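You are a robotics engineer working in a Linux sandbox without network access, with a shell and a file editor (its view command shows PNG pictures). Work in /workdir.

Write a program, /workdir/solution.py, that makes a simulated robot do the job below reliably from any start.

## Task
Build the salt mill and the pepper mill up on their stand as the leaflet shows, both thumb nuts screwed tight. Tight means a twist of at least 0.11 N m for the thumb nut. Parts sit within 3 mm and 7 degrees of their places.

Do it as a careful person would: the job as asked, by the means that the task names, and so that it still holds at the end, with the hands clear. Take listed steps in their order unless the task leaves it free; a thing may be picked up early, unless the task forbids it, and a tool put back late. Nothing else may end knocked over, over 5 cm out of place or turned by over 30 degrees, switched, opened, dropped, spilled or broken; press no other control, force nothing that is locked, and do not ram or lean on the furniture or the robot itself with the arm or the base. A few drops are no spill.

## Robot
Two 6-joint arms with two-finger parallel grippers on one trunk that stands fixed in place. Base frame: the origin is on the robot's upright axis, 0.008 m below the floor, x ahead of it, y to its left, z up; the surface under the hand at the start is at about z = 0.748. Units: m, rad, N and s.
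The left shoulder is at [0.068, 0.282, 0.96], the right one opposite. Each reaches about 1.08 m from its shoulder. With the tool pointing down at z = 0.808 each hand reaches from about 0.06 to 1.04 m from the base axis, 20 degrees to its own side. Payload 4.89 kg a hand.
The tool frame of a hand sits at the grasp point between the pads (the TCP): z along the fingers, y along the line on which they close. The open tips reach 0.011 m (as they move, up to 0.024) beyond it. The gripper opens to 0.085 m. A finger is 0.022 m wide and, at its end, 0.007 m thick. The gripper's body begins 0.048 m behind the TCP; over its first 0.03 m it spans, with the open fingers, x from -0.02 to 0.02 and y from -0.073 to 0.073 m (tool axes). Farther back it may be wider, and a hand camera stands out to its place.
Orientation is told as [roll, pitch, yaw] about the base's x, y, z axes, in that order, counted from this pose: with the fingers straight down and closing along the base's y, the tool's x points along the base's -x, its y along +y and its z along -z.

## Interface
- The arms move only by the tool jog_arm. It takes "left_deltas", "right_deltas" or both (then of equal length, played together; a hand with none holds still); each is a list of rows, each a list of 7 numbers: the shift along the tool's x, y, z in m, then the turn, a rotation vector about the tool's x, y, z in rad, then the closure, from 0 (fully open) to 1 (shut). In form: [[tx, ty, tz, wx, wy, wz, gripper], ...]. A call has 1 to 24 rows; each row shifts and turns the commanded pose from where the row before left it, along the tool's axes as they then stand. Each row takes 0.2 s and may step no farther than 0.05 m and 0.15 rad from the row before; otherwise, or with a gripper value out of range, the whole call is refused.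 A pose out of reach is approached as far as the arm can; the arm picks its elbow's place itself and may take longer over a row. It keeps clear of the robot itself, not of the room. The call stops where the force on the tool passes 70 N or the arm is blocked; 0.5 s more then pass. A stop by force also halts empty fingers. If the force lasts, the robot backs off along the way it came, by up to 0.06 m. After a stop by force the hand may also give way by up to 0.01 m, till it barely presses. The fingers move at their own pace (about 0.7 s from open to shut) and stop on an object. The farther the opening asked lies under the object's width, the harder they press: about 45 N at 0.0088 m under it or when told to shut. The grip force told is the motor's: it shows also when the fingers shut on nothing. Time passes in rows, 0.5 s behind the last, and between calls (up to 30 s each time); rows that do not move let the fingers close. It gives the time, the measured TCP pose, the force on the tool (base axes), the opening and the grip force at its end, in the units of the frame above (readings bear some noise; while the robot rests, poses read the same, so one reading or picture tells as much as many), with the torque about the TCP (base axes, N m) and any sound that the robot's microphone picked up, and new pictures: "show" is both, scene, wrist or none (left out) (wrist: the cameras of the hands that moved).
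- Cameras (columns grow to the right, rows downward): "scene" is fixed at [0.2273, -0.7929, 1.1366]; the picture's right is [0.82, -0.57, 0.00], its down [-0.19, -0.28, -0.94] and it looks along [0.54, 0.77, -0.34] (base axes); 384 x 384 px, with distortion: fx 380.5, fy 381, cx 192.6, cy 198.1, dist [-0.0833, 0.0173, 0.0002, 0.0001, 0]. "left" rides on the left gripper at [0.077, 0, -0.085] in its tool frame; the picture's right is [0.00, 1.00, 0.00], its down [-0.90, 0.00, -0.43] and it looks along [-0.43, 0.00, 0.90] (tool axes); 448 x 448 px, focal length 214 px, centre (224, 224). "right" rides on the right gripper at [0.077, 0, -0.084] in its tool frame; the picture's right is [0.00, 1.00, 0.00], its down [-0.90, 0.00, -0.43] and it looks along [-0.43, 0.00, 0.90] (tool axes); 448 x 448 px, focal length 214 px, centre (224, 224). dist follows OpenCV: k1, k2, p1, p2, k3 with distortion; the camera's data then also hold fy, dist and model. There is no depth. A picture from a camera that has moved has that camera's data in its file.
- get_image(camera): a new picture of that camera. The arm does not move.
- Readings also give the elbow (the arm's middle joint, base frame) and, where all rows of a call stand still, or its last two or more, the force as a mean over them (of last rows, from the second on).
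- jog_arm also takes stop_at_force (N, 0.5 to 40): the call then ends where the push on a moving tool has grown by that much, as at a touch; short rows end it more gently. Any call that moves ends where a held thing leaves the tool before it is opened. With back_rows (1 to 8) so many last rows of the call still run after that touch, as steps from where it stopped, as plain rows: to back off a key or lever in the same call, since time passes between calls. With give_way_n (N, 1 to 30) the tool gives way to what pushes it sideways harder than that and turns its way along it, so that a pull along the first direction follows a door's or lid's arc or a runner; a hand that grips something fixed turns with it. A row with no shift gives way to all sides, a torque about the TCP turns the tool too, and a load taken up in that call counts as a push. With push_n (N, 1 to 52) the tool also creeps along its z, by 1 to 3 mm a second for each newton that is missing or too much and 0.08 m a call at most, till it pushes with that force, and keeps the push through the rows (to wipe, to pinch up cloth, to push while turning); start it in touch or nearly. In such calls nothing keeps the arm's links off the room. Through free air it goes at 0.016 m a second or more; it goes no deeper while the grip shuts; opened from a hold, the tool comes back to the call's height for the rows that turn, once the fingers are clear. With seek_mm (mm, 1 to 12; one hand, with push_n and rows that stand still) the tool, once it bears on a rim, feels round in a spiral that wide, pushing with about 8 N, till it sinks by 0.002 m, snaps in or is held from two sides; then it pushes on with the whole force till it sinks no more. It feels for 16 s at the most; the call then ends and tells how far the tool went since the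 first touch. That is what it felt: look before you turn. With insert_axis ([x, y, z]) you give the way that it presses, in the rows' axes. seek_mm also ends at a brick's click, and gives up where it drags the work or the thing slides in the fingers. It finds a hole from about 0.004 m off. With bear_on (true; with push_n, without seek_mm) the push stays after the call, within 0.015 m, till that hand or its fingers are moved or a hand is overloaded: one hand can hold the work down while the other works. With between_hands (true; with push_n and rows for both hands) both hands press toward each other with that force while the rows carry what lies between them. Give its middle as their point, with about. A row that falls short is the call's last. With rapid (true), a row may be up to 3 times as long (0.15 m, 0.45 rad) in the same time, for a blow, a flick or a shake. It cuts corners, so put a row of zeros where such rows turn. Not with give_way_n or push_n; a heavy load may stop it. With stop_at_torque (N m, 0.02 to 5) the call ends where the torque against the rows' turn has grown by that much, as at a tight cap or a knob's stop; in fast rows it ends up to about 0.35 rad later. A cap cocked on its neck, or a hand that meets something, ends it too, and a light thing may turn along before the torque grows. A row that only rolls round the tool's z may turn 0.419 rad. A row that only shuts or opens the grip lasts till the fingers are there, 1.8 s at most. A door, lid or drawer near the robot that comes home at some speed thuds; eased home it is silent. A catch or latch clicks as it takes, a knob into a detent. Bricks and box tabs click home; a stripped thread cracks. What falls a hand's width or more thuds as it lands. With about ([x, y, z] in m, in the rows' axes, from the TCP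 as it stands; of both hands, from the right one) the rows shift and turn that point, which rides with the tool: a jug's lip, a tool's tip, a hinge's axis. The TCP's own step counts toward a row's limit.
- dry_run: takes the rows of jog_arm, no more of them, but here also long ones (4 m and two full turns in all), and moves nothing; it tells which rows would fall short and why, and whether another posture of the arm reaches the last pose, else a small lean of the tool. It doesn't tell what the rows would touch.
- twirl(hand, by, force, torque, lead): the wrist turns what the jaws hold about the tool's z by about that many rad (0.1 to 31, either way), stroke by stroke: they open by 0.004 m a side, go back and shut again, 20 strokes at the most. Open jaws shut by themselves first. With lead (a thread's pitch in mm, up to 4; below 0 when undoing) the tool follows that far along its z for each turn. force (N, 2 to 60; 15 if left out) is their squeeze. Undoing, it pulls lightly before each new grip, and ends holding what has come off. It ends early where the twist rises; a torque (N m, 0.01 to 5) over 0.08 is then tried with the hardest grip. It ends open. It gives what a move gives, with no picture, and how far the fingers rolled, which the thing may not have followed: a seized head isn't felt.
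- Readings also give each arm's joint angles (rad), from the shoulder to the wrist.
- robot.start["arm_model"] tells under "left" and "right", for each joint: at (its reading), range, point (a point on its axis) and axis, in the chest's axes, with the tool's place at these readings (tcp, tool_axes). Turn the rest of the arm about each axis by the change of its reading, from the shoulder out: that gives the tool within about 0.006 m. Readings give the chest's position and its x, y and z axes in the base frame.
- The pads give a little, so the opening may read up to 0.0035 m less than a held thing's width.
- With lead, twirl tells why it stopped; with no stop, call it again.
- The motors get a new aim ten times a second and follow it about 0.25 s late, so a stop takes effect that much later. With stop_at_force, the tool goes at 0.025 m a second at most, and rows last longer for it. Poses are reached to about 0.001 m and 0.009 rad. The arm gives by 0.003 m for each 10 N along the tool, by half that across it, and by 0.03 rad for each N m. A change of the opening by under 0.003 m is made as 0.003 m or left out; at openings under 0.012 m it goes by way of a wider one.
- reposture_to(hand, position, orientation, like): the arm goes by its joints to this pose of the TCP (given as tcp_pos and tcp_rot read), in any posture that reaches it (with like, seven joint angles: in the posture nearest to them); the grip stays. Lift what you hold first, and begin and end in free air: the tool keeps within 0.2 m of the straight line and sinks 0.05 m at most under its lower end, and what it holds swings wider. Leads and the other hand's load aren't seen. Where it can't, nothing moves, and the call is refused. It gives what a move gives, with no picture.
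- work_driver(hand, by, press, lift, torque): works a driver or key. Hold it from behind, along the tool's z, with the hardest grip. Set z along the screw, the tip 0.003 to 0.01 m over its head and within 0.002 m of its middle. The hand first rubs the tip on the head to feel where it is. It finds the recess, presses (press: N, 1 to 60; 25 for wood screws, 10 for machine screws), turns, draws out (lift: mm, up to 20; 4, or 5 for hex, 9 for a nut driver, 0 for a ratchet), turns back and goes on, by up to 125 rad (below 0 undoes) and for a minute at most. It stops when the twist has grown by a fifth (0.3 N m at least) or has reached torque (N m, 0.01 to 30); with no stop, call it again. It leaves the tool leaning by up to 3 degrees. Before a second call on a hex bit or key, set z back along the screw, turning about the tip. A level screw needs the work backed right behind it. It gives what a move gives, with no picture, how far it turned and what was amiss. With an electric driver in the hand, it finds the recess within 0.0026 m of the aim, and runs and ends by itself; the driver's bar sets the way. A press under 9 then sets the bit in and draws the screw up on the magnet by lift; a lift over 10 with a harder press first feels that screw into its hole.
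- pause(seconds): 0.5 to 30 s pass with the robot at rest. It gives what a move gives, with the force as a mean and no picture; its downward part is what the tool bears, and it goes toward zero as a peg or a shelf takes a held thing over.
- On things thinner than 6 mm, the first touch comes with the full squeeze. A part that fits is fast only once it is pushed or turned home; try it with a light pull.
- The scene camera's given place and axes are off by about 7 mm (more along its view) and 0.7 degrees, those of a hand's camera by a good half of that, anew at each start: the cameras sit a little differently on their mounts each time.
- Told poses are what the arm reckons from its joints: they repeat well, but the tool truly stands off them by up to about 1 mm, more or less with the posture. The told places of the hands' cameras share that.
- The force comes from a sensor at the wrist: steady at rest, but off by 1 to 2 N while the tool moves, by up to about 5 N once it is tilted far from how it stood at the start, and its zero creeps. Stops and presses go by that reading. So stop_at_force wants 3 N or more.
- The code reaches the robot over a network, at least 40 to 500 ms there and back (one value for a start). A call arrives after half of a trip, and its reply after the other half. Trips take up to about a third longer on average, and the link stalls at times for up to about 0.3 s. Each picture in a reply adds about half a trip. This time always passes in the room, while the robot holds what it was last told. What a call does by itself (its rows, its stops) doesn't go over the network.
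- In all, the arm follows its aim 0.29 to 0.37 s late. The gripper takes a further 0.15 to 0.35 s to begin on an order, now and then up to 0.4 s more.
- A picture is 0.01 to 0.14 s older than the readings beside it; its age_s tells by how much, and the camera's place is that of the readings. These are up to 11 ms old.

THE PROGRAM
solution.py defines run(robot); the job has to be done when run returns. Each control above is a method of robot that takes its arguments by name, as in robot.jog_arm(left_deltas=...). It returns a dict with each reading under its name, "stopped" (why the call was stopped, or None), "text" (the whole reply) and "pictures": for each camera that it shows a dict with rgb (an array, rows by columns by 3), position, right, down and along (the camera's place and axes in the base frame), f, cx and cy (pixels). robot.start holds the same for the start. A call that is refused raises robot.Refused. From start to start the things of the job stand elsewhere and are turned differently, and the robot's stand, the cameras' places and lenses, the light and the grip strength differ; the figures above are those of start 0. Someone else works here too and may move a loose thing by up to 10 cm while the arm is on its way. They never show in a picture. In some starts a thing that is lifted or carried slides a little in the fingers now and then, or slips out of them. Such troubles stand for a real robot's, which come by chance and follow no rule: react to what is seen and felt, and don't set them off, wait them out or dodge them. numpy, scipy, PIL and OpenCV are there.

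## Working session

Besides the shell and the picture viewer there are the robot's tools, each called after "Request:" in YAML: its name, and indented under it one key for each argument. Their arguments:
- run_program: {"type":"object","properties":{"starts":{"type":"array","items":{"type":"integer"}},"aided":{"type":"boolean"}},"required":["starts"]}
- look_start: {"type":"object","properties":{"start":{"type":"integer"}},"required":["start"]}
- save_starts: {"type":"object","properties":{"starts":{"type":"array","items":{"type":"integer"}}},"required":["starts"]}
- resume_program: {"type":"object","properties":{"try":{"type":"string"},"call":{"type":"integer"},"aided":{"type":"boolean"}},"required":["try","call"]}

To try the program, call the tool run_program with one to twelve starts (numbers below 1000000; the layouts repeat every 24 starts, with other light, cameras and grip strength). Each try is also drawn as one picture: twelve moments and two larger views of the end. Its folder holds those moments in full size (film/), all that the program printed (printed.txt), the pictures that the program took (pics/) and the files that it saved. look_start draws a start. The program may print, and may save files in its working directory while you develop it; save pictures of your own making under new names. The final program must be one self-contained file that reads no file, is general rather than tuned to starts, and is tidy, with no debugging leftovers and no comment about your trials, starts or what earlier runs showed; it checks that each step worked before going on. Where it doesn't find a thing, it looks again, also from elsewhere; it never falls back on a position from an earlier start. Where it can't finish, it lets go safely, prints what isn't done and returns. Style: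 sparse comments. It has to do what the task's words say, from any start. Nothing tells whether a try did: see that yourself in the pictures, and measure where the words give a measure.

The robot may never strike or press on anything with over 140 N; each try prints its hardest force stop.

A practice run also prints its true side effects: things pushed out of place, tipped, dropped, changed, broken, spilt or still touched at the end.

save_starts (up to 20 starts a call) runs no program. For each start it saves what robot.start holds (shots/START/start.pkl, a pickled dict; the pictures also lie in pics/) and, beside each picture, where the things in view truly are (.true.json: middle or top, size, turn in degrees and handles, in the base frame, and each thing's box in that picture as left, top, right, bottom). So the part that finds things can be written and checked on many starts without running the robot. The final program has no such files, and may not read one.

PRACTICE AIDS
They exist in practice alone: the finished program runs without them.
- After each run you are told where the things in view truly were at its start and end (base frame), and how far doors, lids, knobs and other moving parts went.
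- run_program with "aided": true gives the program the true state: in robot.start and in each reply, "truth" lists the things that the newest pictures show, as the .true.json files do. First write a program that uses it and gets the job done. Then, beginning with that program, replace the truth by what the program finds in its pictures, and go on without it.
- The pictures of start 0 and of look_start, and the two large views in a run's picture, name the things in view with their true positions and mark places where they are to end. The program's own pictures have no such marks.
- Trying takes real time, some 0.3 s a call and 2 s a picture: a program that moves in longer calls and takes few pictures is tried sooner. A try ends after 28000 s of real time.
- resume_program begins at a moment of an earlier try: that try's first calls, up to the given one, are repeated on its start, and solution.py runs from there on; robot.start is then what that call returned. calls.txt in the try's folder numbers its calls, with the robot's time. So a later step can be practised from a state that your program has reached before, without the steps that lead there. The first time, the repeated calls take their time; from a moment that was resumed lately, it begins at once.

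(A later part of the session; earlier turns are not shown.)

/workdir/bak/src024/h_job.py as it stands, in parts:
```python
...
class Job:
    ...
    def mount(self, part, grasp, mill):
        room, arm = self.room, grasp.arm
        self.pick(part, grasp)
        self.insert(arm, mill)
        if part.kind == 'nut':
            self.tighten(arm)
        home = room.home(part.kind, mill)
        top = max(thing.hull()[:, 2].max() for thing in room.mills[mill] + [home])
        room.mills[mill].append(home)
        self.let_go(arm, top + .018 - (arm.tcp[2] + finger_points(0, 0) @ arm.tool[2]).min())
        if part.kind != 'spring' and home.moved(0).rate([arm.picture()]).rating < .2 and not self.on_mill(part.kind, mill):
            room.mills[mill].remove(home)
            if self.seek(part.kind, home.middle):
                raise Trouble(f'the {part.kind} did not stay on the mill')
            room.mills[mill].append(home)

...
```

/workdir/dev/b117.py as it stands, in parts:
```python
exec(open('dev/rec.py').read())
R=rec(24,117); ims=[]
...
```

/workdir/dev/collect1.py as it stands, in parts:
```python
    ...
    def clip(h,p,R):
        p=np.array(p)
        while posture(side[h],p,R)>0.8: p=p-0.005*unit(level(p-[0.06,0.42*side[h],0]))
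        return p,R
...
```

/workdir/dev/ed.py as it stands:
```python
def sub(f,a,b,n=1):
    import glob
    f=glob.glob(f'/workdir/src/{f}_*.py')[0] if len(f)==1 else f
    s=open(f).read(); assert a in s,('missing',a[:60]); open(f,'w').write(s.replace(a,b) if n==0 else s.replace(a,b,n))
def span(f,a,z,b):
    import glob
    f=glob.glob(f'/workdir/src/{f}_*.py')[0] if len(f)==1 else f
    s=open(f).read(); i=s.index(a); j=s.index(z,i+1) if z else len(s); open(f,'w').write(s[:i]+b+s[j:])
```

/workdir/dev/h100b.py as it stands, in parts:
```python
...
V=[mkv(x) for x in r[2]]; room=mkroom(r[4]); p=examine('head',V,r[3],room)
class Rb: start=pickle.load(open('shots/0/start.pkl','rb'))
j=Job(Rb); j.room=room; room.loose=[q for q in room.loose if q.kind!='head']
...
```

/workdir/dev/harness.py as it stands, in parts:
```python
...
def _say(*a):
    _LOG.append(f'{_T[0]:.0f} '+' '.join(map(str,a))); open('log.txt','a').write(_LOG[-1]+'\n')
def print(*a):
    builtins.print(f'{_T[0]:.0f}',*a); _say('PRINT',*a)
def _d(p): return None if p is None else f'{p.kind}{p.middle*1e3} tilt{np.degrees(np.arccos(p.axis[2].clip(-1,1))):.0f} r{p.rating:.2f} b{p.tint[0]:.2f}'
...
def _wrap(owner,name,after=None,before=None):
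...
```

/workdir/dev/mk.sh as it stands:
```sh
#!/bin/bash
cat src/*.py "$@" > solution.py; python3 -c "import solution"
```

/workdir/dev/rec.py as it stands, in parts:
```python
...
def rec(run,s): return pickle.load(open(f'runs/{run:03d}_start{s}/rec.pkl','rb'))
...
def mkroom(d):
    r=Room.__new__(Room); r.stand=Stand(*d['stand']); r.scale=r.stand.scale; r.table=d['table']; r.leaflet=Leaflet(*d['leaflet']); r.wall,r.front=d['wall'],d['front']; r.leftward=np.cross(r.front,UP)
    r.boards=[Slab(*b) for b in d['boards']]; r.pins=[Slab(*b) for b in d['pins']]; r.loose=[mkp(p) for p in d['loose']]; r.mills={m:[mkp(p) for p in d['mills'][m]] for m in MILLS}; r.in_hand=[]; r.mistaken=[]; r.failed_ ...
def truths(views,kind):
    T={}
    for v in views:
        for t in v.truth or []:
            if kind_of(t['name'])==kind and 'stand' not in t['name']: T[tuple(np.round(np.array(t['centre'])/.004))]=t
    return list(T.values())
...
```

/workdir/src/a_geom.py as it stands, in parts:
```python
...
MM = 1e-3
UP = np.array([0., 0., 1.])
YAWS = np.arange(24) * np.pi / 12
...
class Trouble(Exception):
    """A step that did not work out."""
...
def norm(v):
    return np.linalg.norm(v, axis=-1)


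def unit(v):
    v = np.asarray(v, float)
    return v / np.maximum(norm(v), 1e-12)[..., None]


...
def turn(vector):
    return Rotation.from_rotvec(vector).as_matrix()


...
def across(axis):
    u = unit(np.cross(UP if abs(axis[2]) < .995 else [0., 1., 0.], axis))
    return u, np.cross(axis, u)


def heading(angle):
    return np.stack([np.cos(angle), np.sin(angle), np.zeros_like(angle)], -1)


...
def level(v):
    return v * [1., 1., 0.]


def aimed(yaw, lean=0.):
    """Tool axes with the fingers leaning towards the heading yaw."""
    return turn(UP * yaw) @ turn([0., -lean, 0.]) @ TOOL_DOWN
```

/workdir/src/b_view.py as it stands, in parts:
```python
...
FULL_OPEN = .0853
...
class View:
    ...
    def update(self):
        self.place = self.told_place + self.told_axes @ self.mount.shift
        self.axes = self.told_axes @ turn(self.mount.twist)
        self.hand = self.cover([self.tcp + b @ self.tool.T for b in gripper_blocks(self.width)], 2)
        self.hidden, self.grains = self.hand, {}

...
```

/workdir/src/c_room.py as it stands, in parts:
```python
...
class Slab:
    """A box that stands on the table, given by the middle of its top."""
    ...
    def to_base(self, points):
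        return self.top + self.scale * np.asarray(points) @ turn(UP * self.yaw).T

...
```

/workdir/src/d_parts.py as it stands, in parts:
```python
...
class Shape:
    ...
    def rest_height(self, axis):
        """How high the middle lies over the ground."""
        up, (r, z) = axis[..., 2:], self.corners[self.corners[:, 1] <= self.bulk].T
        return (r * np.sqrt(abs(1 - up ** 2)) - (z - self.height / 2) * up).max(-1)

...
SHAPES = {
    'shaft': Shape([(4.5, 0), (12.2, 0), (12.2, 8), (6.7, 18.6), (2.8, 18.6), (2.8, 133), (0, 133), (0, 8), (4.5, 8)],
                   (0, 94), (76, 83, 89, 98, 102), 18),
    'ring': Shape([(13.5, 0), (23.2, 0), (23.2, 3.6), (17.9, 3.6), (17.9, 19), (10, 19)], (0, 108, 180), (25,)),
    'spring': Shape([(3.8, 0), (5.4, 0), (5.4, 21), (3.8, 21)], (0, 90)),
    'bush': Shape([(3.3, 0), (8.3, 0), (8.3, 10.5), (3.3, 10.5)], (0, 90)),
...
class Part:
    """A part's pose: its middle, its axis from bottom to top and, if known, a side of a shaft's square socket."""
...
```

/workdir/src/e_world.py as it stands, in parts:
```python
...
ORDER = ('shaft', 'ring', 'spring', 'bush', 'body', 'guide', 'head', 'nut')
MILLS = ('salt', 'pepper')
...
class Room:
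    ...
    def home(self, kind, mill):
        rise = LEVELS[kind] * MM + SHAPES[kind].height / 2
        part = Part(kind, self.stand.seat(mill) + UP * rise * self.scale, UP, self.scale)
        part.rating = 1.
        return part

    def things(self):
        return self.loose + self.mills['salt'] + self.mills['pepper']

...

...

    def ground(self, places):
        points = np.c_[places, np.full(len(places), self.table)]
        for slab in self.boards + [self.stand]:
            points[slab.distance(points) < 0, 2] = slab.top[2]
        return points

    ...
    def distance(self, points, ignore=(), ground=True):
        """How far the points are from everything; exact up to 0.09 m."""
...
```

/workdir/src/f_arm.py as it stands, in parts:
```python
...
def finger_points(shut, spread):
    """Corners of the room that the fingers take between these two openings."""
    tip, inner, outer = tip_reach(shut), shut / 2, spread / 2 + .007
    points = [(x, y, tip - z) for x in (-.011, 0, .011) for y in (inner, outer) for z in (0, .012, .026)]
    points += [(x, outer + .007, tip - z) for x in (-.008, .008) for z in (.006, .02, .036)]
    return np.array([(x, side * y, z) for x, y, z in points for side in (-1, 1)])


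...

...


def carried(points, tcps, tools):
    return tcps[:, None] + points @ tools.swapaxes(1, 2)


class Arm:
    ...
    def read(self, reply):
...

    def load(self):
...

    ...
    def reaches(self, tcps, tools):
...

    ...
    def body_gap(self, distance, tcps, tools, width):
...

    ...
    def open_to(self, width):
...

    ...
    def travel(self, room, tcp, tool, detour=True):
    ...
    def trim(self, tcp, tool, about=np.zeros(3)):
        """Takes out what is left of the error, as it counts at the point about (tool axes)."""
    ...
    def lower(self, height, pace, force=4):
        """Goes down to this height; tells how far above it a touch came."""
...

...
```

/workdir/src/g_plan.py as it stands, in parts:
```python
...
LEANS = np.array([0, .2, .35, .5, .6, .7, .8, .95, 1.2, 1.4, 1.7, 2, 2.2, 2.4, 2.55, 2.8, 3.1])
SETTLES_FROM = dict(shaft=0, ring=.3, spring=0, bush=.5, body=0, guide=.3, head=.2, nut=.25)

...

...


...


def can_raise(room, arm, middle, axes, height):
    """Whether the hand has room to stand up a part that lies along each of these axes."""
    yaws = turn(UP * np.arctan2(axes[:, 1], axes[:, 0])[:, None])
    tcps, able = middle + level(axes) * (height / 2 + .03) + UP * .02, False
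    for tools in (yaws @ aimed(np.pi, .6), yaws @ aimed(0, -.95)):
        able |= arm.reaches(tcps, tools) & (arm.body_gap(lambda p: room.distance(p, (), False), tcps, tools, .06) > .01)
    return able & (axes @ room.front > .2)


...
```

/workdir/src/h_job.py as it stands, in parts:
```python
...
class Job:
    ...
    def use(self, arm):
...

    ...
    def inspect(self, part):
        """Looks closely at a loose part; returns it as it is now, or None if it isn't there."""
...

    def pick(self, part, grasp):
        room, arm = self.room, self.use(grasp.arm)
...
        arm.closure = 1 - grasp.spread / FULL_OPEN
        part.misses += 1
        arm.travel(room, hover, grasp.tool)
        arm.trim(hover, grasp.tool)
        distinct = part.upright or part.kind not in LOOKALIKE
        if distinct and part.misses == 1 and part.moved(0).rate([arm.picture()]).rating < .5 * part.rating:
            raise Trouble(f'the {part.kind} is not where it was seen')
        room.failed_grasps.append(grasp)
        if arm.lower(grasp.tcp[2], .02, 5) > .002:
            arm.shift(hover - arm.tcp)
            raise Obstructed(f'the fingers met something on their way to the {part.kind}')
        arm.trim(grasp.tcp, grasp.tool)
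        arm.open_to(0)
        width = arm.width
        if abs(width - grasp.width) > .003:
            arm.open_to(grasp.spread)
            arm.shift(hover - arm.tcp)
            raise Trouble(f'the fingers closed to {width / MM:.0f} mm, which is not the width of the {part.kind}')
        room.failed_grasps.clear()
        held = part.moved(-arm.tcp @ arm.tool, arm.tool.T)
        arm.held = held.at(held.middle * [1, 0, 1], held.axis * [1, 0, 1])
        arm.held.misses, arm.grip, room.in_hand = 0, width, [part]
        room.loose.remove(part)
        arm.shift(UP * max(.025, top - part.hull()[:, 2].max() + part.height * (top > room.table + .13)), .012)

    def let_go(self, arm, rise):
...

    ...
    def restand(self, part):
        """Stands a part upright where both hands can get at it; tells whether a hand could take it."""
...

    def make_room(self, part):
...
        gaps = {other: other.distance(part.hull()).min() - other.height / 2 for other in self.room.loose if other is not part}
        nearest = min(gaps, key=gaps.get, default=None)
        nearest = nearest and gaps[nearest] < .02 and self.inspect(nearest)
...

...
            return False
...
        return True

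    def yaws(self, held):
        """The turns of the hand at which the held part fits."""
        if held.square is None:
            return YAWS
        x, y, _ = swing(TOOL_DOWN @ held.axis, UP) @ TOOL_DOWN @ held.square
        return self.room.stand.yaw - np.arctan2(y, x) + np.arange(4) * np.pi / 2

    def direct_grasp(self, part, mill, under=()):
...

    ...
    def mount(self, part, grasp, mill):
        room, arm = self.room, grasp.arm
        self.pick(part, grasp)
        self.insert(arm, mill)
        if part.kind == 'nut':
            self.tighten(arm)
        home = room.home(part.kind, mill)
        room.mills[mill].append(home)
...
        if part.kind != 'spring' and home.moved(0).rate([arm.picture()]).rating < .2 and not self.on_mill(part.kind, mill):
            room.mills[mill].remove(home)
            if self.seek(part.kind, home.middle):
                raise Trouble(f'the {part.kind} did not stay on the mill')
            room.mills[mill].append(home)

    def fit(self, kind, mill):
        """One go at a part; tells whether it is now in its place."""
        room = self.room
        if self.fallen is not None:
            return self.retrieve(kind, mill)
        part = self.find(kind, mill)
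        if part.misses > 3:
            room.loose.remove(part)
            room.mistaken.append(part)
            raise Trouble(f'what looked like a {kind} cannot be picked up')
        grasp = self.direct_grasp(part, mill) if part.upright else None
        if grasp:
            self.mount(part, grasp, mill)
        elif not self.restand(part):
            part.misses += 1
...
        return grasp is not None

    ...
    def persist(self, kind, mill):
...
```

```bash
cd /workdir && export OMP_NUM_THREADS=1 && diff -r src bak/src024 && PYTHONPATH=dev python3 - <<'E'
from ed import *
sub('g','''def can_raise(''','''def stroke_starts(part, yaw):
    """Poses from which the shut fingers can push the part towards the heading yaw."""
    hull, way = part.hull(), heading(yaw)
    for quarter, lean, aside in product(YAWS[::6], (0, .4, -.4, .8, -.8), (0, .006, -.006)):
        tool = aimed(yaw + quarter, lean)
        tips = finger_points(0, 0) @ tool.T
        tips = tips[tips[:, 2] < tips[:, 2].min() + np.ptp(hull[:, 2])]
        tcp = level(part.spot - tips.mean(0)) + aside * np.cross(UP, way)
        tcp += way * ((hull @ way).min() - ((tcp + tips) @ way).max() - .003) + UP * (hull[:, 2].min() - tips[:, 2].min() + .002)
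        if tool[:, 2] @ way > -.01:
            yield tcp, tool, .01 * abs(lean) + abs(aside)


def best_stroke(room, arms, part):
    """How to push a hemmed-in part into the open: the arm, its first pose and its shift; or None."""
    hull, slabs, best = part.hull(), room.boards + [room.stand, room.leaflet], (0, None)
    kerbs = [slab for slab in slabs if slab.top[2] > hull[:, 2].min() + .005]
    others, lengths = partial(room.distance, ignore=[part]), np.arange(0, .145, .01)
    for yaw in YAWS + min(slabs, key=lambda slab: slab.distance(part.middle)).yaw:
        path = lengths[:, None] * heading(yaw)
        swept = hull + path[:, None]
        space = np.min([others(swept, ground=False)] + [kerb.distance(swept) for kerb in kerbs], (0, 2))
        gain = np.minimum(space, .05) - space[0] - .05 * lengths
        gain[np.minimum.accumulate(space) < min(space[0], 0) - MM] = 0
        for (tcp, tool, cost), arm in product(stroke_starts(part, yaw), arms):
            if gain.max() - cost > best[0]:
                tcps, tools = tcp + path, np.repeat(tool[None], len(path), 0)
                clear = (arm.reaches(tcps, tools) & (arm.body_gap(others, tcps, tools, 0) > .002)
                         & (others(carried(finger_points(0, 0), tcps, tools)).min(1) > .0004))
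                merit = np.where(np.minimum.accumulate(clear), gain - cost, 0)
                if merit.max() > best[0]:
                    best = merit.max(), (arm, tcp, tool, path[merit.argmax()])
    return best[1]


def can_raise(''')
span('h','    def make_room(','    def yaws(','''    def make_room(self, part):
        """Moves aside the nearest loose part that may be in the hand's way; tells whether there was one."""
        gaps = {other: other.distance(part.hull()).min() - other.height / 2 for other in self.room.loose if other is not part}
        nearest = min(gaps, key=gaps.get, default=None)
        nearest = nearest and gaps[nearest] < .02 and self.inspect(nearest)
        return nearest and self.restand(nearest)

    def nudge(self, part):
        """Pushes a part that the fingers cannot get round into the open; tells whether there was a way."""
        stroke = best_stroke(self.room, self.arms, part)
        if stroke is None:
            return False
        arm, tcp, tool, shift = stroke
        hover = self.above(part, .1, tcp, tool)
        self.use(arm).closure = 1
        arm.travel(self.room, hover, tool)
        arm.trim(hover, tool)
        if arm.lower(tcp[2], .02, 5) < .003:
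            arm.shift(shift, .005, stop_at_force=4)
            part.middle = part.middle + level(arm.tcp - tcp)
            arm.shift(-.003 * unit(shift))
        arm.shift(UP * (hover[2] - arm.tcp[2]), .02)
        return True

''')
sub('h','''    def pick(self, part, grasp):
        room, arm = self.room, self.use(grasp.arm)
        top = max(thing.hull()[:, 2].max() for thing in room.things() if norm(level(thing.middle - part.middle)) < .01)
        hover = grasp.tcp + UP * (top + .02 - (grasp.tcp[2] + finger_points(0, 0) @ grasp.tool[2]).min())
''','''    def pick(self, part, grasp):
        room, arm = self.room, self.use(grasp.arm)
        top = room.skyline(part.middle, .01)
        hover = lifted(grasp.tcp, grasp.tool, top + .02)
''')
sub('h','''        hover = self.above(part, .1, tcp, tool)
''','''        hover = lifted(tcp, tool, self.room.skyline(part.middle + shift / 2, .12) + .02)
''')
sub('h','''        top = max(thing.hull()[:, 2].max() for thing in room.mills[mill] + [home])
        room.mills[mill].append(home)
        self.let_go(arm, top + .018 - (arm.tcp[2] + finger_points(0, 0) @ arm.tool[2]).min())
''','''        room.mills[mill].append(home)
        self.let_go(arm, lifted(arm.tcp, arm.tool, room.skyline(home.middle, .01) + .018)[2] - arm.tcp[2])
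''')
sub('h','''        elif not self.restand(part):
            self.make_room(part)
''','''        elif not self.restand(part):
            part.misses += 1
            if not (self.make_room(part) or self.nudge(part)):
                raise Trouble(f'no hand can get at the {kind}')
''')
sub('f','''def carried(''','''def lifted(tcp, tool, height):
    """The place over the TCP at which the finger tips clear this height."""
    return np.r_[tcp[:2], height - (finger_points(0, 0) @ tool[2]).min()]


def carried(''')
sub('e','''    def ground(self, places):''','''    def skyline(self, around, radius):
        return max(thing.hull()[:, 2].max() for thing in self.things() if norm(level(thing.middle - around)) < radius)

    def ground(self, places):''')
E
cat > dev/nudge_mc.py <<'E'
# Monte Carlo: parts dropped against walls / on the stand; can they be grasped, if need be after nudges?
exec(open('dev/rec.py').read())
class Rb: start=pickle.load(open('shots/0/start.pkl','rb'))
seed=int(sys.argv[1]); rng=np.random.default_rng(seed); files=sorted(glob.glob('data/room*_*.pk')); t00=time.time()
while time.time()-t00<float(sys.argv[2]):
    f=files[rng.integers(len(files))]; room=mkroom(pickle.load(open(f,'rb'))); j=Job(Rb); j.room=room
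    k=int(rng.integers(8)); kind=ORDER[k]
    for m in MILLS: room.mills[m]=[room.home(x,m) for x in ORDER[:k]]
    room.loose=[p for p in room.loose if ORDER.index(p.kind)>k]
    for p in room.loose: p.rating=1
    where=rng.choice(['stand','stand','board','leaflet','top'])
    for _ in range(300):
        sh=SHAPES[kind]; t=sh.tilts[1] if rng.random()<.6 or kind=='shaft' else rng.choice(sh.tilts)
        slab={'stand':room.stand,'top':room.stand,'leaflet':room.leaflet,'board':room.boards[rng.integers(len(room.boards))]}[where]
        side=3 if where=='leaflet' else rng.integers(4); out=heading(slab.yaw+side*np.pi/2); along=np.cross(UP,out)
        a=slab.yaw+side*np.pi/2+np.pi/2*rng.choice([-1,1])+rng.normal()*.3 if where!='top' else rng.uniform(0,6.3)
        axis=heading(a)*np.sin(t)+UP*np.cos(t); p=Part(kind,np.zeros(3),axis,room.scale)
        if where=='top': p.middle=slab.to_base([rng.uniform(-.09,.09),rng.uniform(-.05,.05),0])+UP*sh.rest_height(axis)*p.scale
        else:
            p.middle=slab.top+out*(slab.half[side%2]*slab.scale-(p.hull()@out).min()+rng.uniform(0,.006))+along*rng.uniform(-1,1)*slab.half[1-side%2]*slab.scale
            p.middle[2]=room.table+sh.rest_height(axis)*p.scale
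        if all(q.distance(p.hull()).min()>0 and p.distance(q.hull()).min()>0 for q in room.things()) and not any(s.distance(p.hull()).min()<-.001 for s in room.boards+[room.stand]): break
    else: continue
    room.loose.append(p); j.pick=lambda *a:None; j.put_down=lambda a:None
    def ok(): return bool(p.upright and j.direct_grasp(p,'salt') or j.restand(p))
    res=[]; 
    for n in range(4):
        if ok(): res.append('OK'); break
        near=[o for o in room.loose if o is not p and o.distance(p.hull()).min()-o.height/2<.02]
        if near: room.loose.remove(near[0]); res.append('room'); continue
        t0=time.time(); s=best_stroke(room,j.arms,p)
        if s is None: res.append('NONE'); break
        res.append(f'n{norm(s[3])*1e3:.0f}/{np.arccos(-s[2][2,2].clip(-1,1)):.1f}/{time.time()-t0:.1f}s'); p.middle=p.middle+s[3]
        p.middle[2]=room.ground(p.middle[None,:2])[0,2]+p.shape.rest_height(p.axis)*p.scale
    print(kind,where,round(np.degrees(t)),*res,flush=True)
E
dev/mk.sh; (timeout 400 python3 dev/nudge_mc.py 1 300 > /tmp/n1.txt 2>&1 & timeout 400 python3 dev/nudge_mc.py 2 300 > /tmp/n2.txt 2>&1; wait); cat /tmp/n1.txt /tmp/n2.txt | awk '$4=="OK"{c[$2]++} END{for(k in c) print k,c[k]}'; cat /tmp/n1.txt /tmp/n2.txt | awk '$4!="OK"' | sort -k2,2 -k1,1 | head -120
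```

```text
stand 45
board 21
leaflet 9
top 25
bush board 0 room OK
bush board 90 NONE
bush board 90 NONE
bush board 90 n140/0.0/1.9s OK
bush board 90 n140/0.4/2.2s OK
bush board 90 n70/0.4/0.4s OK
bush board 90 room n80/0.4/0.4s OK
nut board 90 n100/0.0/1.2s OK
nut board 90 n80/0.0/1.8s OK
ring board 108 room OK
spring board 90 n120/0.4/1.5s OK
spring board 90 n140/0.4/1.4s OK
spring board 90 n90/0.0/2.6s OK
spring board 90 room n140/0.0/2.3s OK
spring board 90 room n140/0.4/2.2s OK
bush leaflet 90 NONE
bush leaflet 90 NONE
bush leaflet 90 NONE
bush leaflet 90 NONE
bush leaflet 90 NONE
bush leaflet 90 n50/0.4/1.1s NONE
guide leaflet 90 NONE
guide leaflet 90 n140/0.0/1.3s OK
guide leaflet 90 n80/0.4/2.8s OK
head leaflet 90 n70/0.0/1.9s OK
head leaflet 90 room n140/0.0/0.7s OK
nut leaflet 90 n100/0.0/0.6s OK
spring leaflet 90 NONE
spring leaflet 90 NONE
bush stand 90 NONE
bush stand 90 NONE
bush stand 90 n100/0.4/0.9s OK
bush stand 90 n60/0.4/2.6s OK
bush stand 90 n90/0.4/2.9s OK
guide stand 90 n130/0.4/2.1s OK
guide stand 90 n140/0.4/0.2s OK
guide stand 90 n140/0.4/0.2s OK
guide stand 90 n70/0.8/2.3s OK
guide stand 90 room n140/0.4/2.3s OK
head stand 90 NONE
nut stand 90 NONE
nut stand 90 NONE
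nut stand 90 n140/0.4/0.3s OK
nut stand 90 n30/0.0/3.1s n110/0.4/2.4s OK
ring stand 108 n30/0.0/1.4s OK
ring stand 108 room n110/0.0/2.2s OK
ring stand 108 room n90/0.0/1.7s OK
shaft stand 94 NONE
shaft stand 94 room n130/0.4/0.8s OK
spring stand 90 NONE
spring stand 90 NONE
spring stand 90 NONE
spring stand 90 NONE
spring stand 90 NONE
spring stand 90 NONE
bush top 90 NONE
bush top 90 n90/0.8/2.2s OK
guide top 180 NONE
guide top 90 n120/0.4/2.1s OK
nut top 90 n90/0.4/1.2s OK
spring top 90 NONE
spring top 90 n80/0.4/0.7s OK
```

```bash
cd /workdir && export OMP_NUM_THREADS=1 && PYTHONPATH=dev python3 - <<'E'
from ed import *
span('g','def stroke_starts(','def can_raise(','''def stroke_starts(part, way):
    """Poses and openings in which the fingers can push the part along this way, or draw it by its ends."""
    hull, side = part.hull(), np.cross(UP, way)
    modes = [(facing, side, 0) for facing in (way, -way, side, -side)]
    if abs(part.axis[2]) < .35 and part.height < .05:
        side = across(part.axis)[0]
        modes += [(facing, side, np.ptp(hull @ np.cross(side, UP)) + .008) for facing in (side, -side)]
    for (facing, side, spread), lean, aside in product(modes, (0, .4, -.4, .8, -.8), (0, .005, -.005, .009, -.009)):
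        tool = aimed(np.arctan2(facing[1], facing[0]), lean)
        tips = finger_points(0, 0) @ tool.T
        tips = tips[tips[:, 2] < tips[:, 2].min() + np.ptp(hull[:, 2])]
        tcp = level(part.spot - tips.mean(0)) + aside * side + UP * (hull[:, 2].min() - tips[:, 2].min() + .0015)
        if spread:
            yield tcp, tool, spread, .01 * abs(lean) + abs(aside)
        elif tool[:, 2] @ way > -.01:
            behind = (hull @ way).min() - ((tcp + tips) @ way).max() - .003
            yield tcp + way * behind, tool, 0, .01 * abs(lean) + abs(aside) + .005


def best_stroke(room, arms, part):
    """How to slide a hemmed-in part into the open: the arm, its first pose, its opening and its shift; or None."""
    hull, slabs, best = part.hull(), room.boards + [room.stand, room.leaflet], (-.02, None)
    kerbs = [slab for slab in slabs if slab.top[2] > hull[:, 2].min() + .005]
    others, lengths = partial(room.distance, ignore=[part]), np.arange(0, .145, .01)
    for way in heading(YAWS + min(slabs, key=lambda slab: slab.distance(part.middle)).yaw):
        path = lengths[:, None] * way
        swept = hull + path[:, None]
        space = np.min([others(swept, ground=False)] + [kerb.distance(swept) for kerb in kerbs], (0, 2))
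        gain = np.minimum(space, .05) - space[0] - .05 * lengths
        gain[(np.minimum.accumulate(space) < min(space[0], 0) - MM) | (gain < .005)] = -1
        for (tcp, tool, spread, cost), arm in product(stroke_starts(part, way), arms):
            if gain.max() - cost > best[0]:
                tcps, tools = tcp + path, np.repeat(tool[None], len(path), 0)
                clear = (arm.reaches(tcps, tools) & (arm.body_gap(others, tcps, tools, spread) > .002)
                         & (others(carried(finger_points(0, spread), tcps, tools)).min(1) > .0004))
                merit = np.where(np.minimum.accumulate(clear), gain - cost, -1)
                if merit.max() > best[0]:
                    best = merit.max(), (arm, tcp, tool, spread, path[merit.argmax()])
    return best[1]


''')
span('h','    def nudge(','    def yaws(','''    def slide_out(self, part):
        """Slides a part that the fingers cannot get round into the open; tells whether there was a way."""
        stroke = best_stroke(self.room, self.arms, part)
        if stroke is None:
            return False
        arm, tcp, tool, spread, shift = stroke
        hover = lifted(tcp, tool, self.room.skyline(part.middle + shift / 2, .12) + .02)
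        self.use(arm).closure = 1 - spread / FULL_OPEN
        arm.travel(self.room, hover, tool)
        arm.trim(hover, tool)
        if arm.lower(tcp[2], .02, 5) < .003:
            arm.open_to(part.height - .003 if spread else 0)
            arm.shift(shift, .005, stop_at_force=4)
            part.middle = part.middle + level(arm.tcp - tcp)
            arm.open_to(spread)
        arm.shift(UP * (hover[2] - arm.tcp[2]), .02)
        return True

''')
sub('h','self.nudge(part)','self.slide_out(part)')
sub('/workdir/dev/nudge_mc.py','''f'n{norm(s[3])*1e3:.0f}''','''f'{"d" if s[3] else "n"}{norm(s[4])*1e3:.0f}''')
sub('/workdir/dev/nudge_mc.py','p.middle+s[3]','p.middle+s[4]')
sub('/workdir/dev/nudge_mc.py',"res.append('NONE')","res.append(f'NONE {f[9:-3]} st{(p.middle-room.stand.top)@turn(UP*room.stand.yaw)*1e3} {[round(float(s.distance(p.hull()).min())*1e3) for s in room.boards+[room.stand,room.leaflet]]}')")
E
dev/mk.sh; (timeout 500 python3 dev/nudge_mc.py 1 400 > /tmp/n1.txt 2>&1 & timeout 500 python3 dev/nudge_mc.py 2 400 > /tmp/n2.txt 2>&1; wait); cat /tmp/n1.txt /tmp/n2.txt | awk '$4=="OK"{c[$2]++} END{for(k in c) print k,c[k]}'; cat /tmp/n1.txt /tmp/n2.txt | awk '$4!="OK"' | sort -k2,2 -k1,1 | head -120
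```

```text
stand 49
board 22
leaflet 11
top 25
bush board 0 room OK
bush board 90 NONE 18_32 st[-110.07  -73.24  -13.33] [3, 248, 2, 195]
bush board 90 d140/0.0/0.9s OK
bush board 90 d50/0.0/0.4s OK
bush board 90 d50/0.0/1.5s OK
bush board 90 d50/0.0/1.9s OK
bush board 90 n70/0.4/0.7s OK
bush board 90 room d110/0.4/1.8s OK
bush board 90 room d50/0.4/0.6s NONE 18_31 st[346.84 193.23 -13.03] [464, 53, 269, 71]
nut board 90 d50/0.0/0.7s OK
nut board 90 d50/0.0/0.8s OK
nut board 90 d60/0.0/1.6s OK
ring board 108 room OK
spring board 90 d40/0.0/0.7s OK
spring board 90 d50/0.0/0.8s OK
spring board 90 d50/0.0/1.2s OK
spring board 90 room d140/0.0/1.4s OK
spring board 90 room d50/0.0/1.7s OK
spring board 90 room d70/0.0/1.5s OK
bush leaflet 90 NONE 18_31 st[-33.03 160.46 -13.03] [84, 173, 90, 0]
bush leaflet 90 d140/0.4/1.2s OK
bush leaflet 90 d40/0.0/1.2s OK
bush leaflet 90 d60/0.0/1.4s OK
bush leaflet 90 d60/0.4/2.3s OK
bush leaflet 90 n40/0.4/3.3s d20/0.4/1.5s room d10/0.4/0.5s
guide leaflet 90 NONE 17_39 st[-108.25   74.75   -2.4 ] [115, 128, 5, 4]
guide leaflet 90 d30/0.0/1.5s OK
guide leaflet 90 d40/0.0/1.7s OK
guide leaflet 90 d40/0.4/4.0s OK
guide leaflet 90 d60/0.0/0.7s OK
head leaflet 90 d40/0.0/0.5s OK
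head leaflet 90 room d140/0.0/1.6s OK
nut leaflet 90 d60/0.0/1.1s OK
spring leaflet 90 d70/0.4/2.6s OK
spring leaflet 90 d90/0.4/5.7s OK
spring leaflet 90 n120/0.0/6.9s OK
bush stand 90 d10/0.0/3.2s n20/0.4/1.8s OK
bush stand 90 d40/0.4/3.6s OK
bush stand 90 d50/0.0/1.4s OK
bush stand 90 d50/0.4/1.5s OK
bush stand 90 d70/0.0/1.0s OK
bush stand 90 d90/0.4/1.4s OK
guide stand 90 d140/0.4/0.4s OK
guide stand 90 d140/0.4/0.4s OK
guide stand 90 d30/0.0/0.4s OK
guide stand 90 d30/0.4/1.2s OK
guide stand 90 d60/0.0/0.7s OK
guide stand 90 room d50/0.4/1.5s OK
head stand 90 NONE 18_31 st[130.48  13.06   3.83] [227, 0, 4, 127]
head stand 90 NONE 18_47 st[125.66 -15.85   3.55] [249, 10, 6, 71]
head stand 90 NONE 19_63 st[-123.32   42.41    3.5 ] [136, 90, 4, 3]
nut stand 90 NONE 17_35 st[-119.61   10.99  -10.2 ] [-1, 232, 4, 148]
nut stand 90 d40/0.0/2.5s OK
nut stand 90 d50/0.0/1.6s OK
nut stand 90 d50/0.4/1.5s OK
nut stand 90 n140/0.4/0.6s OK
ring stand 108 d80/0.0/1.6s OK
ring stand 108 room d50/0.0/0.4s OK
ring stand 108 room d50/0.0/0.8s OK
shaft stand 94 NONE 18_41 st[-140.61  -40.06  -12.4 ] [89, 74, 33, -2]
shaft stand 94 room n130/0.4/1.7s OK
spring stand 90 NONE 18_41 st[-104.58   31.98  -15.15] [183, 63, 1, 50]
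spring stand 90 NONE 18_41 st[-110.49   -7.11  -15.15] [151, 96, 6, 31]
spring stand 90 NONE 21_78 st[122.47  20.31 -16.66] [228, 3, 5, 118]
spring stand 90 NONE 22_92 st[119.17  -9.89 -16.37] [255, 4, 4, 142]
spring stand 90 d30/0.0/5.7s OK
spring stand 90 d80/0.0/3.3s OK
spring stand 90 d80/0.0/3.6s OK
bush top 90 d50/0.4/3.5s d140/0.0/2.9s OK
bush top 90 n10/0.8/9.6s n30/0.8/9.4s d50/0.4/1.0s OK
guide top 180 NONE 17_39 st[-5.24 19.38  7.  ] [98, 121, 0, 110]
guide top 90 n120/0.4/6.1s OK
head top 90 n40/0.8/3.8s OK
nut top 0 NONE 18_33 st[-2.19 -1.66  8.78] [113, 134, 0, 195]
nut top 90 d30/0.4/0.7s d50/0.0/1.0s OK
spring top 90 d60/0.4/1.3s OK
spring top 90 d60/0.8/2.3s OK
spring top 90 n30/0.8/8.1s d40/0.4/0.9s d90/0.0/0.9s OK
```

```bash
cd /workdir && export OMP_NUM_THREADS=1 && PYTHONPATH=dev python3 - <<'E'
from ed import *
sub('g','''    for (facing, side, spread), lean, aside in product(modes, (0, .4, -.4, .8, -.8), (0, .005, -.005, .009, -.009)):
''','''    for (facing, side, spread), lean, aside in product(modes, STROKE_LEANS, STROKE_OFFSETS):
''')
sub('g','''SETTLES_FROM =''','''STROKE_LEANS, STROKE_OFFSETS = (0, .4, -.4, .75, -.75, 1, -1), (0, .005, -.005, .009, -.009)
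SETTLES_FROM =''')
sub('g','(gain < .005)','(gain < .002)')
sub('/workdir/dev/nudge_mc.py',"['stand','stand','board','leaflet','top']","sys.argv[3:] or ['stand','stand','board','leaflet','top']")
open('/workdir/dev/harness.py','a').write('''
_wrap(None,'best_stroke',lambda r,room,arms,p:_say('  stroke',_d(p),r and (r[0].name,'tilt',round(np.arccos(-r[2][2,2].clip(-1,1)),2),'spread',round(r[3]*1e3),r[4]*1e3)))
_wrap(Job,'slide_out',lambda r,j,p:_say('  slid',r,_d(p)))
''')
E
cat > dev/force_slide.py <<'E'

# ---- dev: pretend there is a kerb beside each part, to try the strokes
_find=Job.find; _seen=set()
def _f2(j,kind,mill):
    p=_find(j,kind,mill)
    if (kind,mill) in _seen or kind in('shaft','ring') or p.needs_prop or (abs(p.axis[2])>.9 and mill=='salt'): return p
    _seen.add((kind,mill)); room=j.room; side=across(p.axis)[0]; side=unit(level(side))
    side=min((side,-side),key=lambda s:room.distance(p.hull()+s*.05+UP*.003,[p]).mean()+room.distance(p.hull()+s*.05,[p],False).min())
    top=p.middle+side*(p.radius+.032); top[2]=p.hull()[:,2].min()+.02
    room.boards.append(Slab(top,np.arctan2(side[1],side[0]),(.03,.02 if abs(p.axis[2])>.9 or kind=='body' else .1)))
    try: j.slide_out(p)
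    finally: room.boards.pop()
    return _find(j,kind,mill)
Job.find=_f2
E
dev/mk.sh; (timeout 500 python3 dev/nudge_mc.py 3 300 top > /tmp/n1.txt 2>&1 & timeout 500 python3 dev/mock2.py 18:41 22:92 > /tmp/n2.txt 2>&1; wait); cat /tmp/n2.txt; grep -c "^[a-z]* top [0-9]* OK" /tmp/n1.txt; awk '$4!="OK"' /tmp/n1.txt | sort
```

```text
18:41 23 681 29 side0.73 bod90R-2 bod90R-0.8
22:92 23 759 46 side0.74 gui42L-0.35 hea15L0 nut180R-2.55 nut90R-1.2
25
bush top 90 d40/0.4/0.9s OK
bush top 90 n10/0.8/16.9s d40/0.4/5.5s NONE 18_32 st[  1.94  66.98 -13.33] [123, 128, -6, 80]
guide top 180 n10/0.4/9.0s NONE 18_28 st[-4.46 21.4   7.14] [196, 55, 0, 132]
guide top 90 d40/0.8/4.0s d140/0.0/0.7s OK
guide top 90 d50/0.4/6.0s d50/0.0/0.7s OK
guide top 90 n130/0.4/2.8s OK
head top 90 n10/0.4/10.5s n60/0.8/9.0s n10/1.0/13.1s n10/1.0/14.9s
head top 90 n10/0.4/12.8s n10/1.0/10.9s NONE 17_35 st[ 6.75 42.18 25.71] [114, 96, 0, 129]
head top 90 n110/0.8/8.9s OK
nut top 90 n40/0.8/15.5s NONE 22_92 st[ 2.32 21.91 11.95] [132, 123, 0, 141]
spring top 90 d100/0.4/6.9s OK
spring top 90 d40/0.4/4.1s NONE 17_35 st[  9.42  69.43 -16.05] [132, 96, 0, 106]
```

```bash
cd /workdir && export OMP_NUM_THREADS=1 && cat > dev/mkres.py <<'E'
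# mkres.py run start call steps : writes dev/resume.py that restores the job's state at a FIT record
exec(open('dev/rec.py').read())
run,s,call,steps=map(int,sys.argv[1:5])
r=[r for r in rec(run,s) if r[0]=='fit' and r[3]==call][0]
src=open('dev/rec.py').read()
open('dev/resume.py','w').write('\n'+src[src.index('def mkp'):src.index('def truths')]+f'''
_S=pickle.loads({pickle.dumps(r)!r})
def _b(j):
    j.room=mkroom(_S[4]); j.done=_S[6]
    for a,m in zip(j.arms,_S[5]): a.mount.__dict__.update(m)
    j.active=max(j.arms,key=lambda a:norm(a.tcp-a.rest))
    for k,m in [(k,m) for k in ORDER for m in MILLS if (k,m) not in j.done][:{steps}]:
        j.persist(k,m); j.done.append((k,m))
Job.build=_b
''')
E
python3 dev/mkres.py 24 117 235 1 && dev/mk.sh dev/harness.py dev/resume.py
```

```text
(no output)
```

Request:
resume_program:
  try: "024_start117"
  call: 235

```text
start 117: the simulator could not run this start; take another
```

```bash
cd /workdir && export OMP_NUM_THREADS=1 && ls runs | tail -3; dev/mk.sh dev/harness.py dev/force_slide.py
```

```text
024_start117
024_start118
025_start117
```

Request:
run_program:
  starts: [93,109,114,116]

```text
start 93: the program ran to its end; ended at 1567 s after 559 calls; force stops 0; side effects: none; picture: runs/026_start93/film.png
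truly, at the start (base frame, m): slate mill stand middle [0.684, 0.076, 0.749], turned -88.0 degrees; white burr shaft middle [0.758, 0.336, 0.816], turned -89.0 degrees; white burr ring middle [0.69, -0.132, 0.757], turned 172.0 degrees; coil spring middle [0.806, 0.324, 0.746], turned 93.0 degrees; red bush middle [0.792, 0.472, 0.744], turned -1.0 degrees; pale mill body middle [0.864, 0.394, 0.759], turned 90.0 degrees; black shaft guide middle [0.534, 0.397, 0.743], turned 175.0 degrees; pale mill head middle [0.618, -0.206, 0.764], turned 159.0 degrees; grey burr shaft middle [0.76, -0.167, 0.816], turned -90.0 degrees; grey burr ring middle [0.666, 0.359, 0.757], turned 13.0 degrees; coil spring middle [0.774, 0.212, 0.746], turned 14.0 degrees; red bush middle [0.552, 0.129, 0.741], turned 29.0 degrees; dark mill body middle [0.793, 0.015, 0.779], turned 121.0 degrees; black shaft guide middle [0.52, 0.066, 0.743], turned 37.0 degrees; dark mill head middle [0.695, 0.242, 0.764], turned -178.0 degrees; thumb nut middle [0.837, 0.456, 0.745], turned 38.0 degrees
truly, at the end (base frame, m): slate mill stand middle [0.684, 0.076, 0.749], turned -88.0 degrees; white burr ring middle [0.682, 0.128, 0.764], turned -157.0 degrees; pale mill body middle [0.682, 0.128, 0.801], turned -74.0 degrees; pale mill head middle [0.682, 0.128, 0.862], turned -170.0 degrees; dark mill body middle [0.686, 0.025, 0.801], turned 92.0 degrees; dark mill head middle [0.686, 0.025, 0.862], turned 152.0 degrees; thumb nut middle [0.686, 0.025, 0.888], turned 72.0 degrees; thumb nut middle [0.682, 0.127, 0.888], turned 32.0 degrees
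1567 Both mills are built and their nuts are tight.

start 109: the program ran to its end; ended at 1756 s after 677 calls; force stops 0; side effects: none; picture: runs/026_start109/film.png
truly, at the start (base frame, m): slate mill stand middle [0.648, 0.226, 0.762], turned -85.0 degrees; white burr shaft middle [0.675, 0.527, 0.831], turned -76.0 degrees; white burr ring middle [0.72, 0.036, 0.771], turned -90.0 degrees; coil spring middle [0.757, 0.574, 0.76], turned -159.0 degrees; red bush middle [0.475, 0.175, 0.754], turned -101.0 degrees; pale mill body middle [0.615, 0.607, 0.805], turned 47.0 degrees; black shaft guide middle [0.443, 0.526, 0.756], turned 37.0 degrees; pale mill head middle [0.794, 0.14, 0.773], turned 53.0 degrees; grey burr shaft middle [0.786, 0.018, 0.831], turned -79.0 degrees; grey burr ring middle [0.592, 0.504, 0.771], turned -76.0 degrees; coil spring middle [0.558, -0.045, 0.76], turned -114.0 degrees; red bush middle [0.782, 0.371, 0.754], turned -37.0 degrees; dark mill body middle [0.874, -0.136, 0.773], turned -137.0 degrees; black shaft guide middle [0.753, -0.065, 0.768], turned -36.0 degrees; dark mill head middle [0.513, 0.255, 0.766], turned -32.0 degrees; thumb nut middle [0.702, 0.425, 0.77], turned 88.0 degrees
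truly, at the end (base frame, m): slate mill stand middle [0.648, 0.226, 0.762], turned -85.0 degrees; white burr ring middle [0.645, 0.279, 0.778], turned -73.0 degrees; pale mill body middle [0.645, 0.279, 0.816], turned 22.0 degrees; pale mill head middle [0.644, 0.279, 0.879], turned 124.0 degrees; dark mill body middle [0.653, 0.175, 0.816], turned -133.0 degrees; dark mill head middle [0.653, 0.174, 0.879], turned -47.0 degrees; thumb nut middle [0.653, 0.174, 0.906], turned -173.0 degrees; thumb nut middle [0.644, 0.279, 0.906], turned -128.0 degrees; left mill board middle [0.596, 0.519, 0.759], turned -76.0 degrees
419 pepper spring: the spring slipped out of the fingers
488 pepper spring: the spring slipped out of the fingers
792 salt body: the body slipped out of the fingers
1268 pepper head: the head slipped out of the fingers
1756 Both mills are built and their nuts are tight.

start 114: the program ran to its end; ended at 2080 s after 755 calls; force stops 0; side effects: none; picture: runs/026_start114/film.png
truly, at the start (base frame, m): slate mill stand middle [0.695, -0.071, 0.758], turned -166.0 degrees; white burr shaft middle [0.746, 0.219, 0.825], turned -81.0 degrees; white burr ring middle [0.726, -0.28, 0.766], turned -154.0 degrees; coil spring middle [0.79, 0.262, 0.75], turned -78.0 degrees; red bush middle [0.504, -0.072, 0.75], turned 180.0 degrees; pale mill body middle [0.829, 0.275, 0.787], turned 111.0 degrees; black shaft guide middle [0.716, 0.384, 0.752], turned 9.0 degrees; pale mill head middle [0.602, -0.374, 0.761], turned 129.0 degrees; grey burr shaft middle [0.816, -0.256, 0.825], turned -81.0 degrees; grey burr ring middle [0.664, 0.203, 0.766], turned -81.0 degrees; coil spring middle [0.778, 0.073, 0.755], turned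 176.0 degrees; red bush middle [0.498, -0.287, 0.75], turned -35.0 degrees; dark mill body middle [0.932, -0.345, 0.769], turned -107.0 degrees; black shaft guide middle [0.67, -0.201, 0.763], turned -99.0 degrees; dark mill head middle [0.518, 0.309, 0.768], turned 56.0 degrees; thumb nut middle [0.608, 0.056, 0.753], turned -175.0 degrees
truly, at the end (base frame, m): slate mill stand middle [0.695, -0.071, 0.758], turned -166.0 degrees; white burr ring middle [0.745, -0.058, 0.773], turned -139.0 degrees; pale mill body middle [0.746, -0.058, 0.81], turned 96.0 degrees; pale mill head middle [0.745, -0.059, 0.871], turned 157.0 degrees; dark mill body middle [0.646, -0.083, 0.81], turned -141.0 degrees; dark mill head middle [0.646, -0.084, 0.871], turned 46.0 degrees; thumb nut middle [0.745, -0.058, 0.897], turned -46.0 degrees; thumb nut middle [0.646, -0.083, 0.897], turned 98.0 degrees
1308 salt nut: the nut slipped out of the fingers
2080 Both mills are built and their nuts are tight.

start 116: the program ran to its end; ended at 1529 s after 565 calls; force stops 0; side effects: none; picture: runs/026_start116/film.png
truly, at the start (base frame, m): slate mill stand middle [0.636, -0.057, 0.761], turned -80.0 degrees; white burr shaft middle [0.699, 0.199, 0.833], turned -90.0 degrees; white burr ring middle [0.658, -0.286, 0.77], turned -92.0 degrees; coil spring middle [0.76, -0.079, 0.759], turned -109.0 degrees; red bush middle [0.507, -0.029, 0.753], turned 71.0 degrees; pale mill body middle [0.544, 0.185, 0.806], turned 70.0 degrees; black shaft guide middle [0.478, 0.311, 0.762], turned 142.0 degrees; pale mill head middle [0.484, -0.386, 0.766], turned -57.0 degrees; grey burr shaft middle [0.76, -0.293, 0.833], turned -86.0 degrees;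 grey burr ring middle [0.628, 0.229, 0.77], turned 97.0 degrees; coil spring middle [0.712, -0.233, 0.771], turned -164.0 degrees; red bush middle [0.627, -0.227, 0.766], turned -25.0 degrees; dark mill body middle [0.593, -0.367, 0.806], turned 178.0 degrees; black shaft guide middle [0.479, -0.301, 0.755], turned 167.0 degrees; dark mill head middle [0.46, 0.235, 0.771], turned 143.0 degrees; thumb nut middle [0.774, 0.328, 0.757], turned -162.0 degrees
truly, at the end (base frame, m): slate mill stand middle [0.636, -0.057, 0.761], turned -80.0 degrees; white burr ring middle [0.626, -0.003, 0.778], turned -60.0 degrees; pale mill body middle [0.627, -0.003, 0.817], turned 58.0 degrees; pale mill head middle [0.626, -0.003, 0.882], turned -6.0 degrees; dark mill body middle [0.645, -0.111, 0.817], turned -149.0 degrees; dark mill head middle [0.645, -0.111, 0.882], turned 135.0 degrees; thumb nut middle [0.645, -0.111, 0.91], turned 23.0 degrees; thumb nut middle [0.626, -0.004, 0.91], turned -1.0 degrees; left mill board middle [0.615, 0.209, 0.758], turned -90.0 degrees
1529 Both mills are built and their nuts are tight.
```

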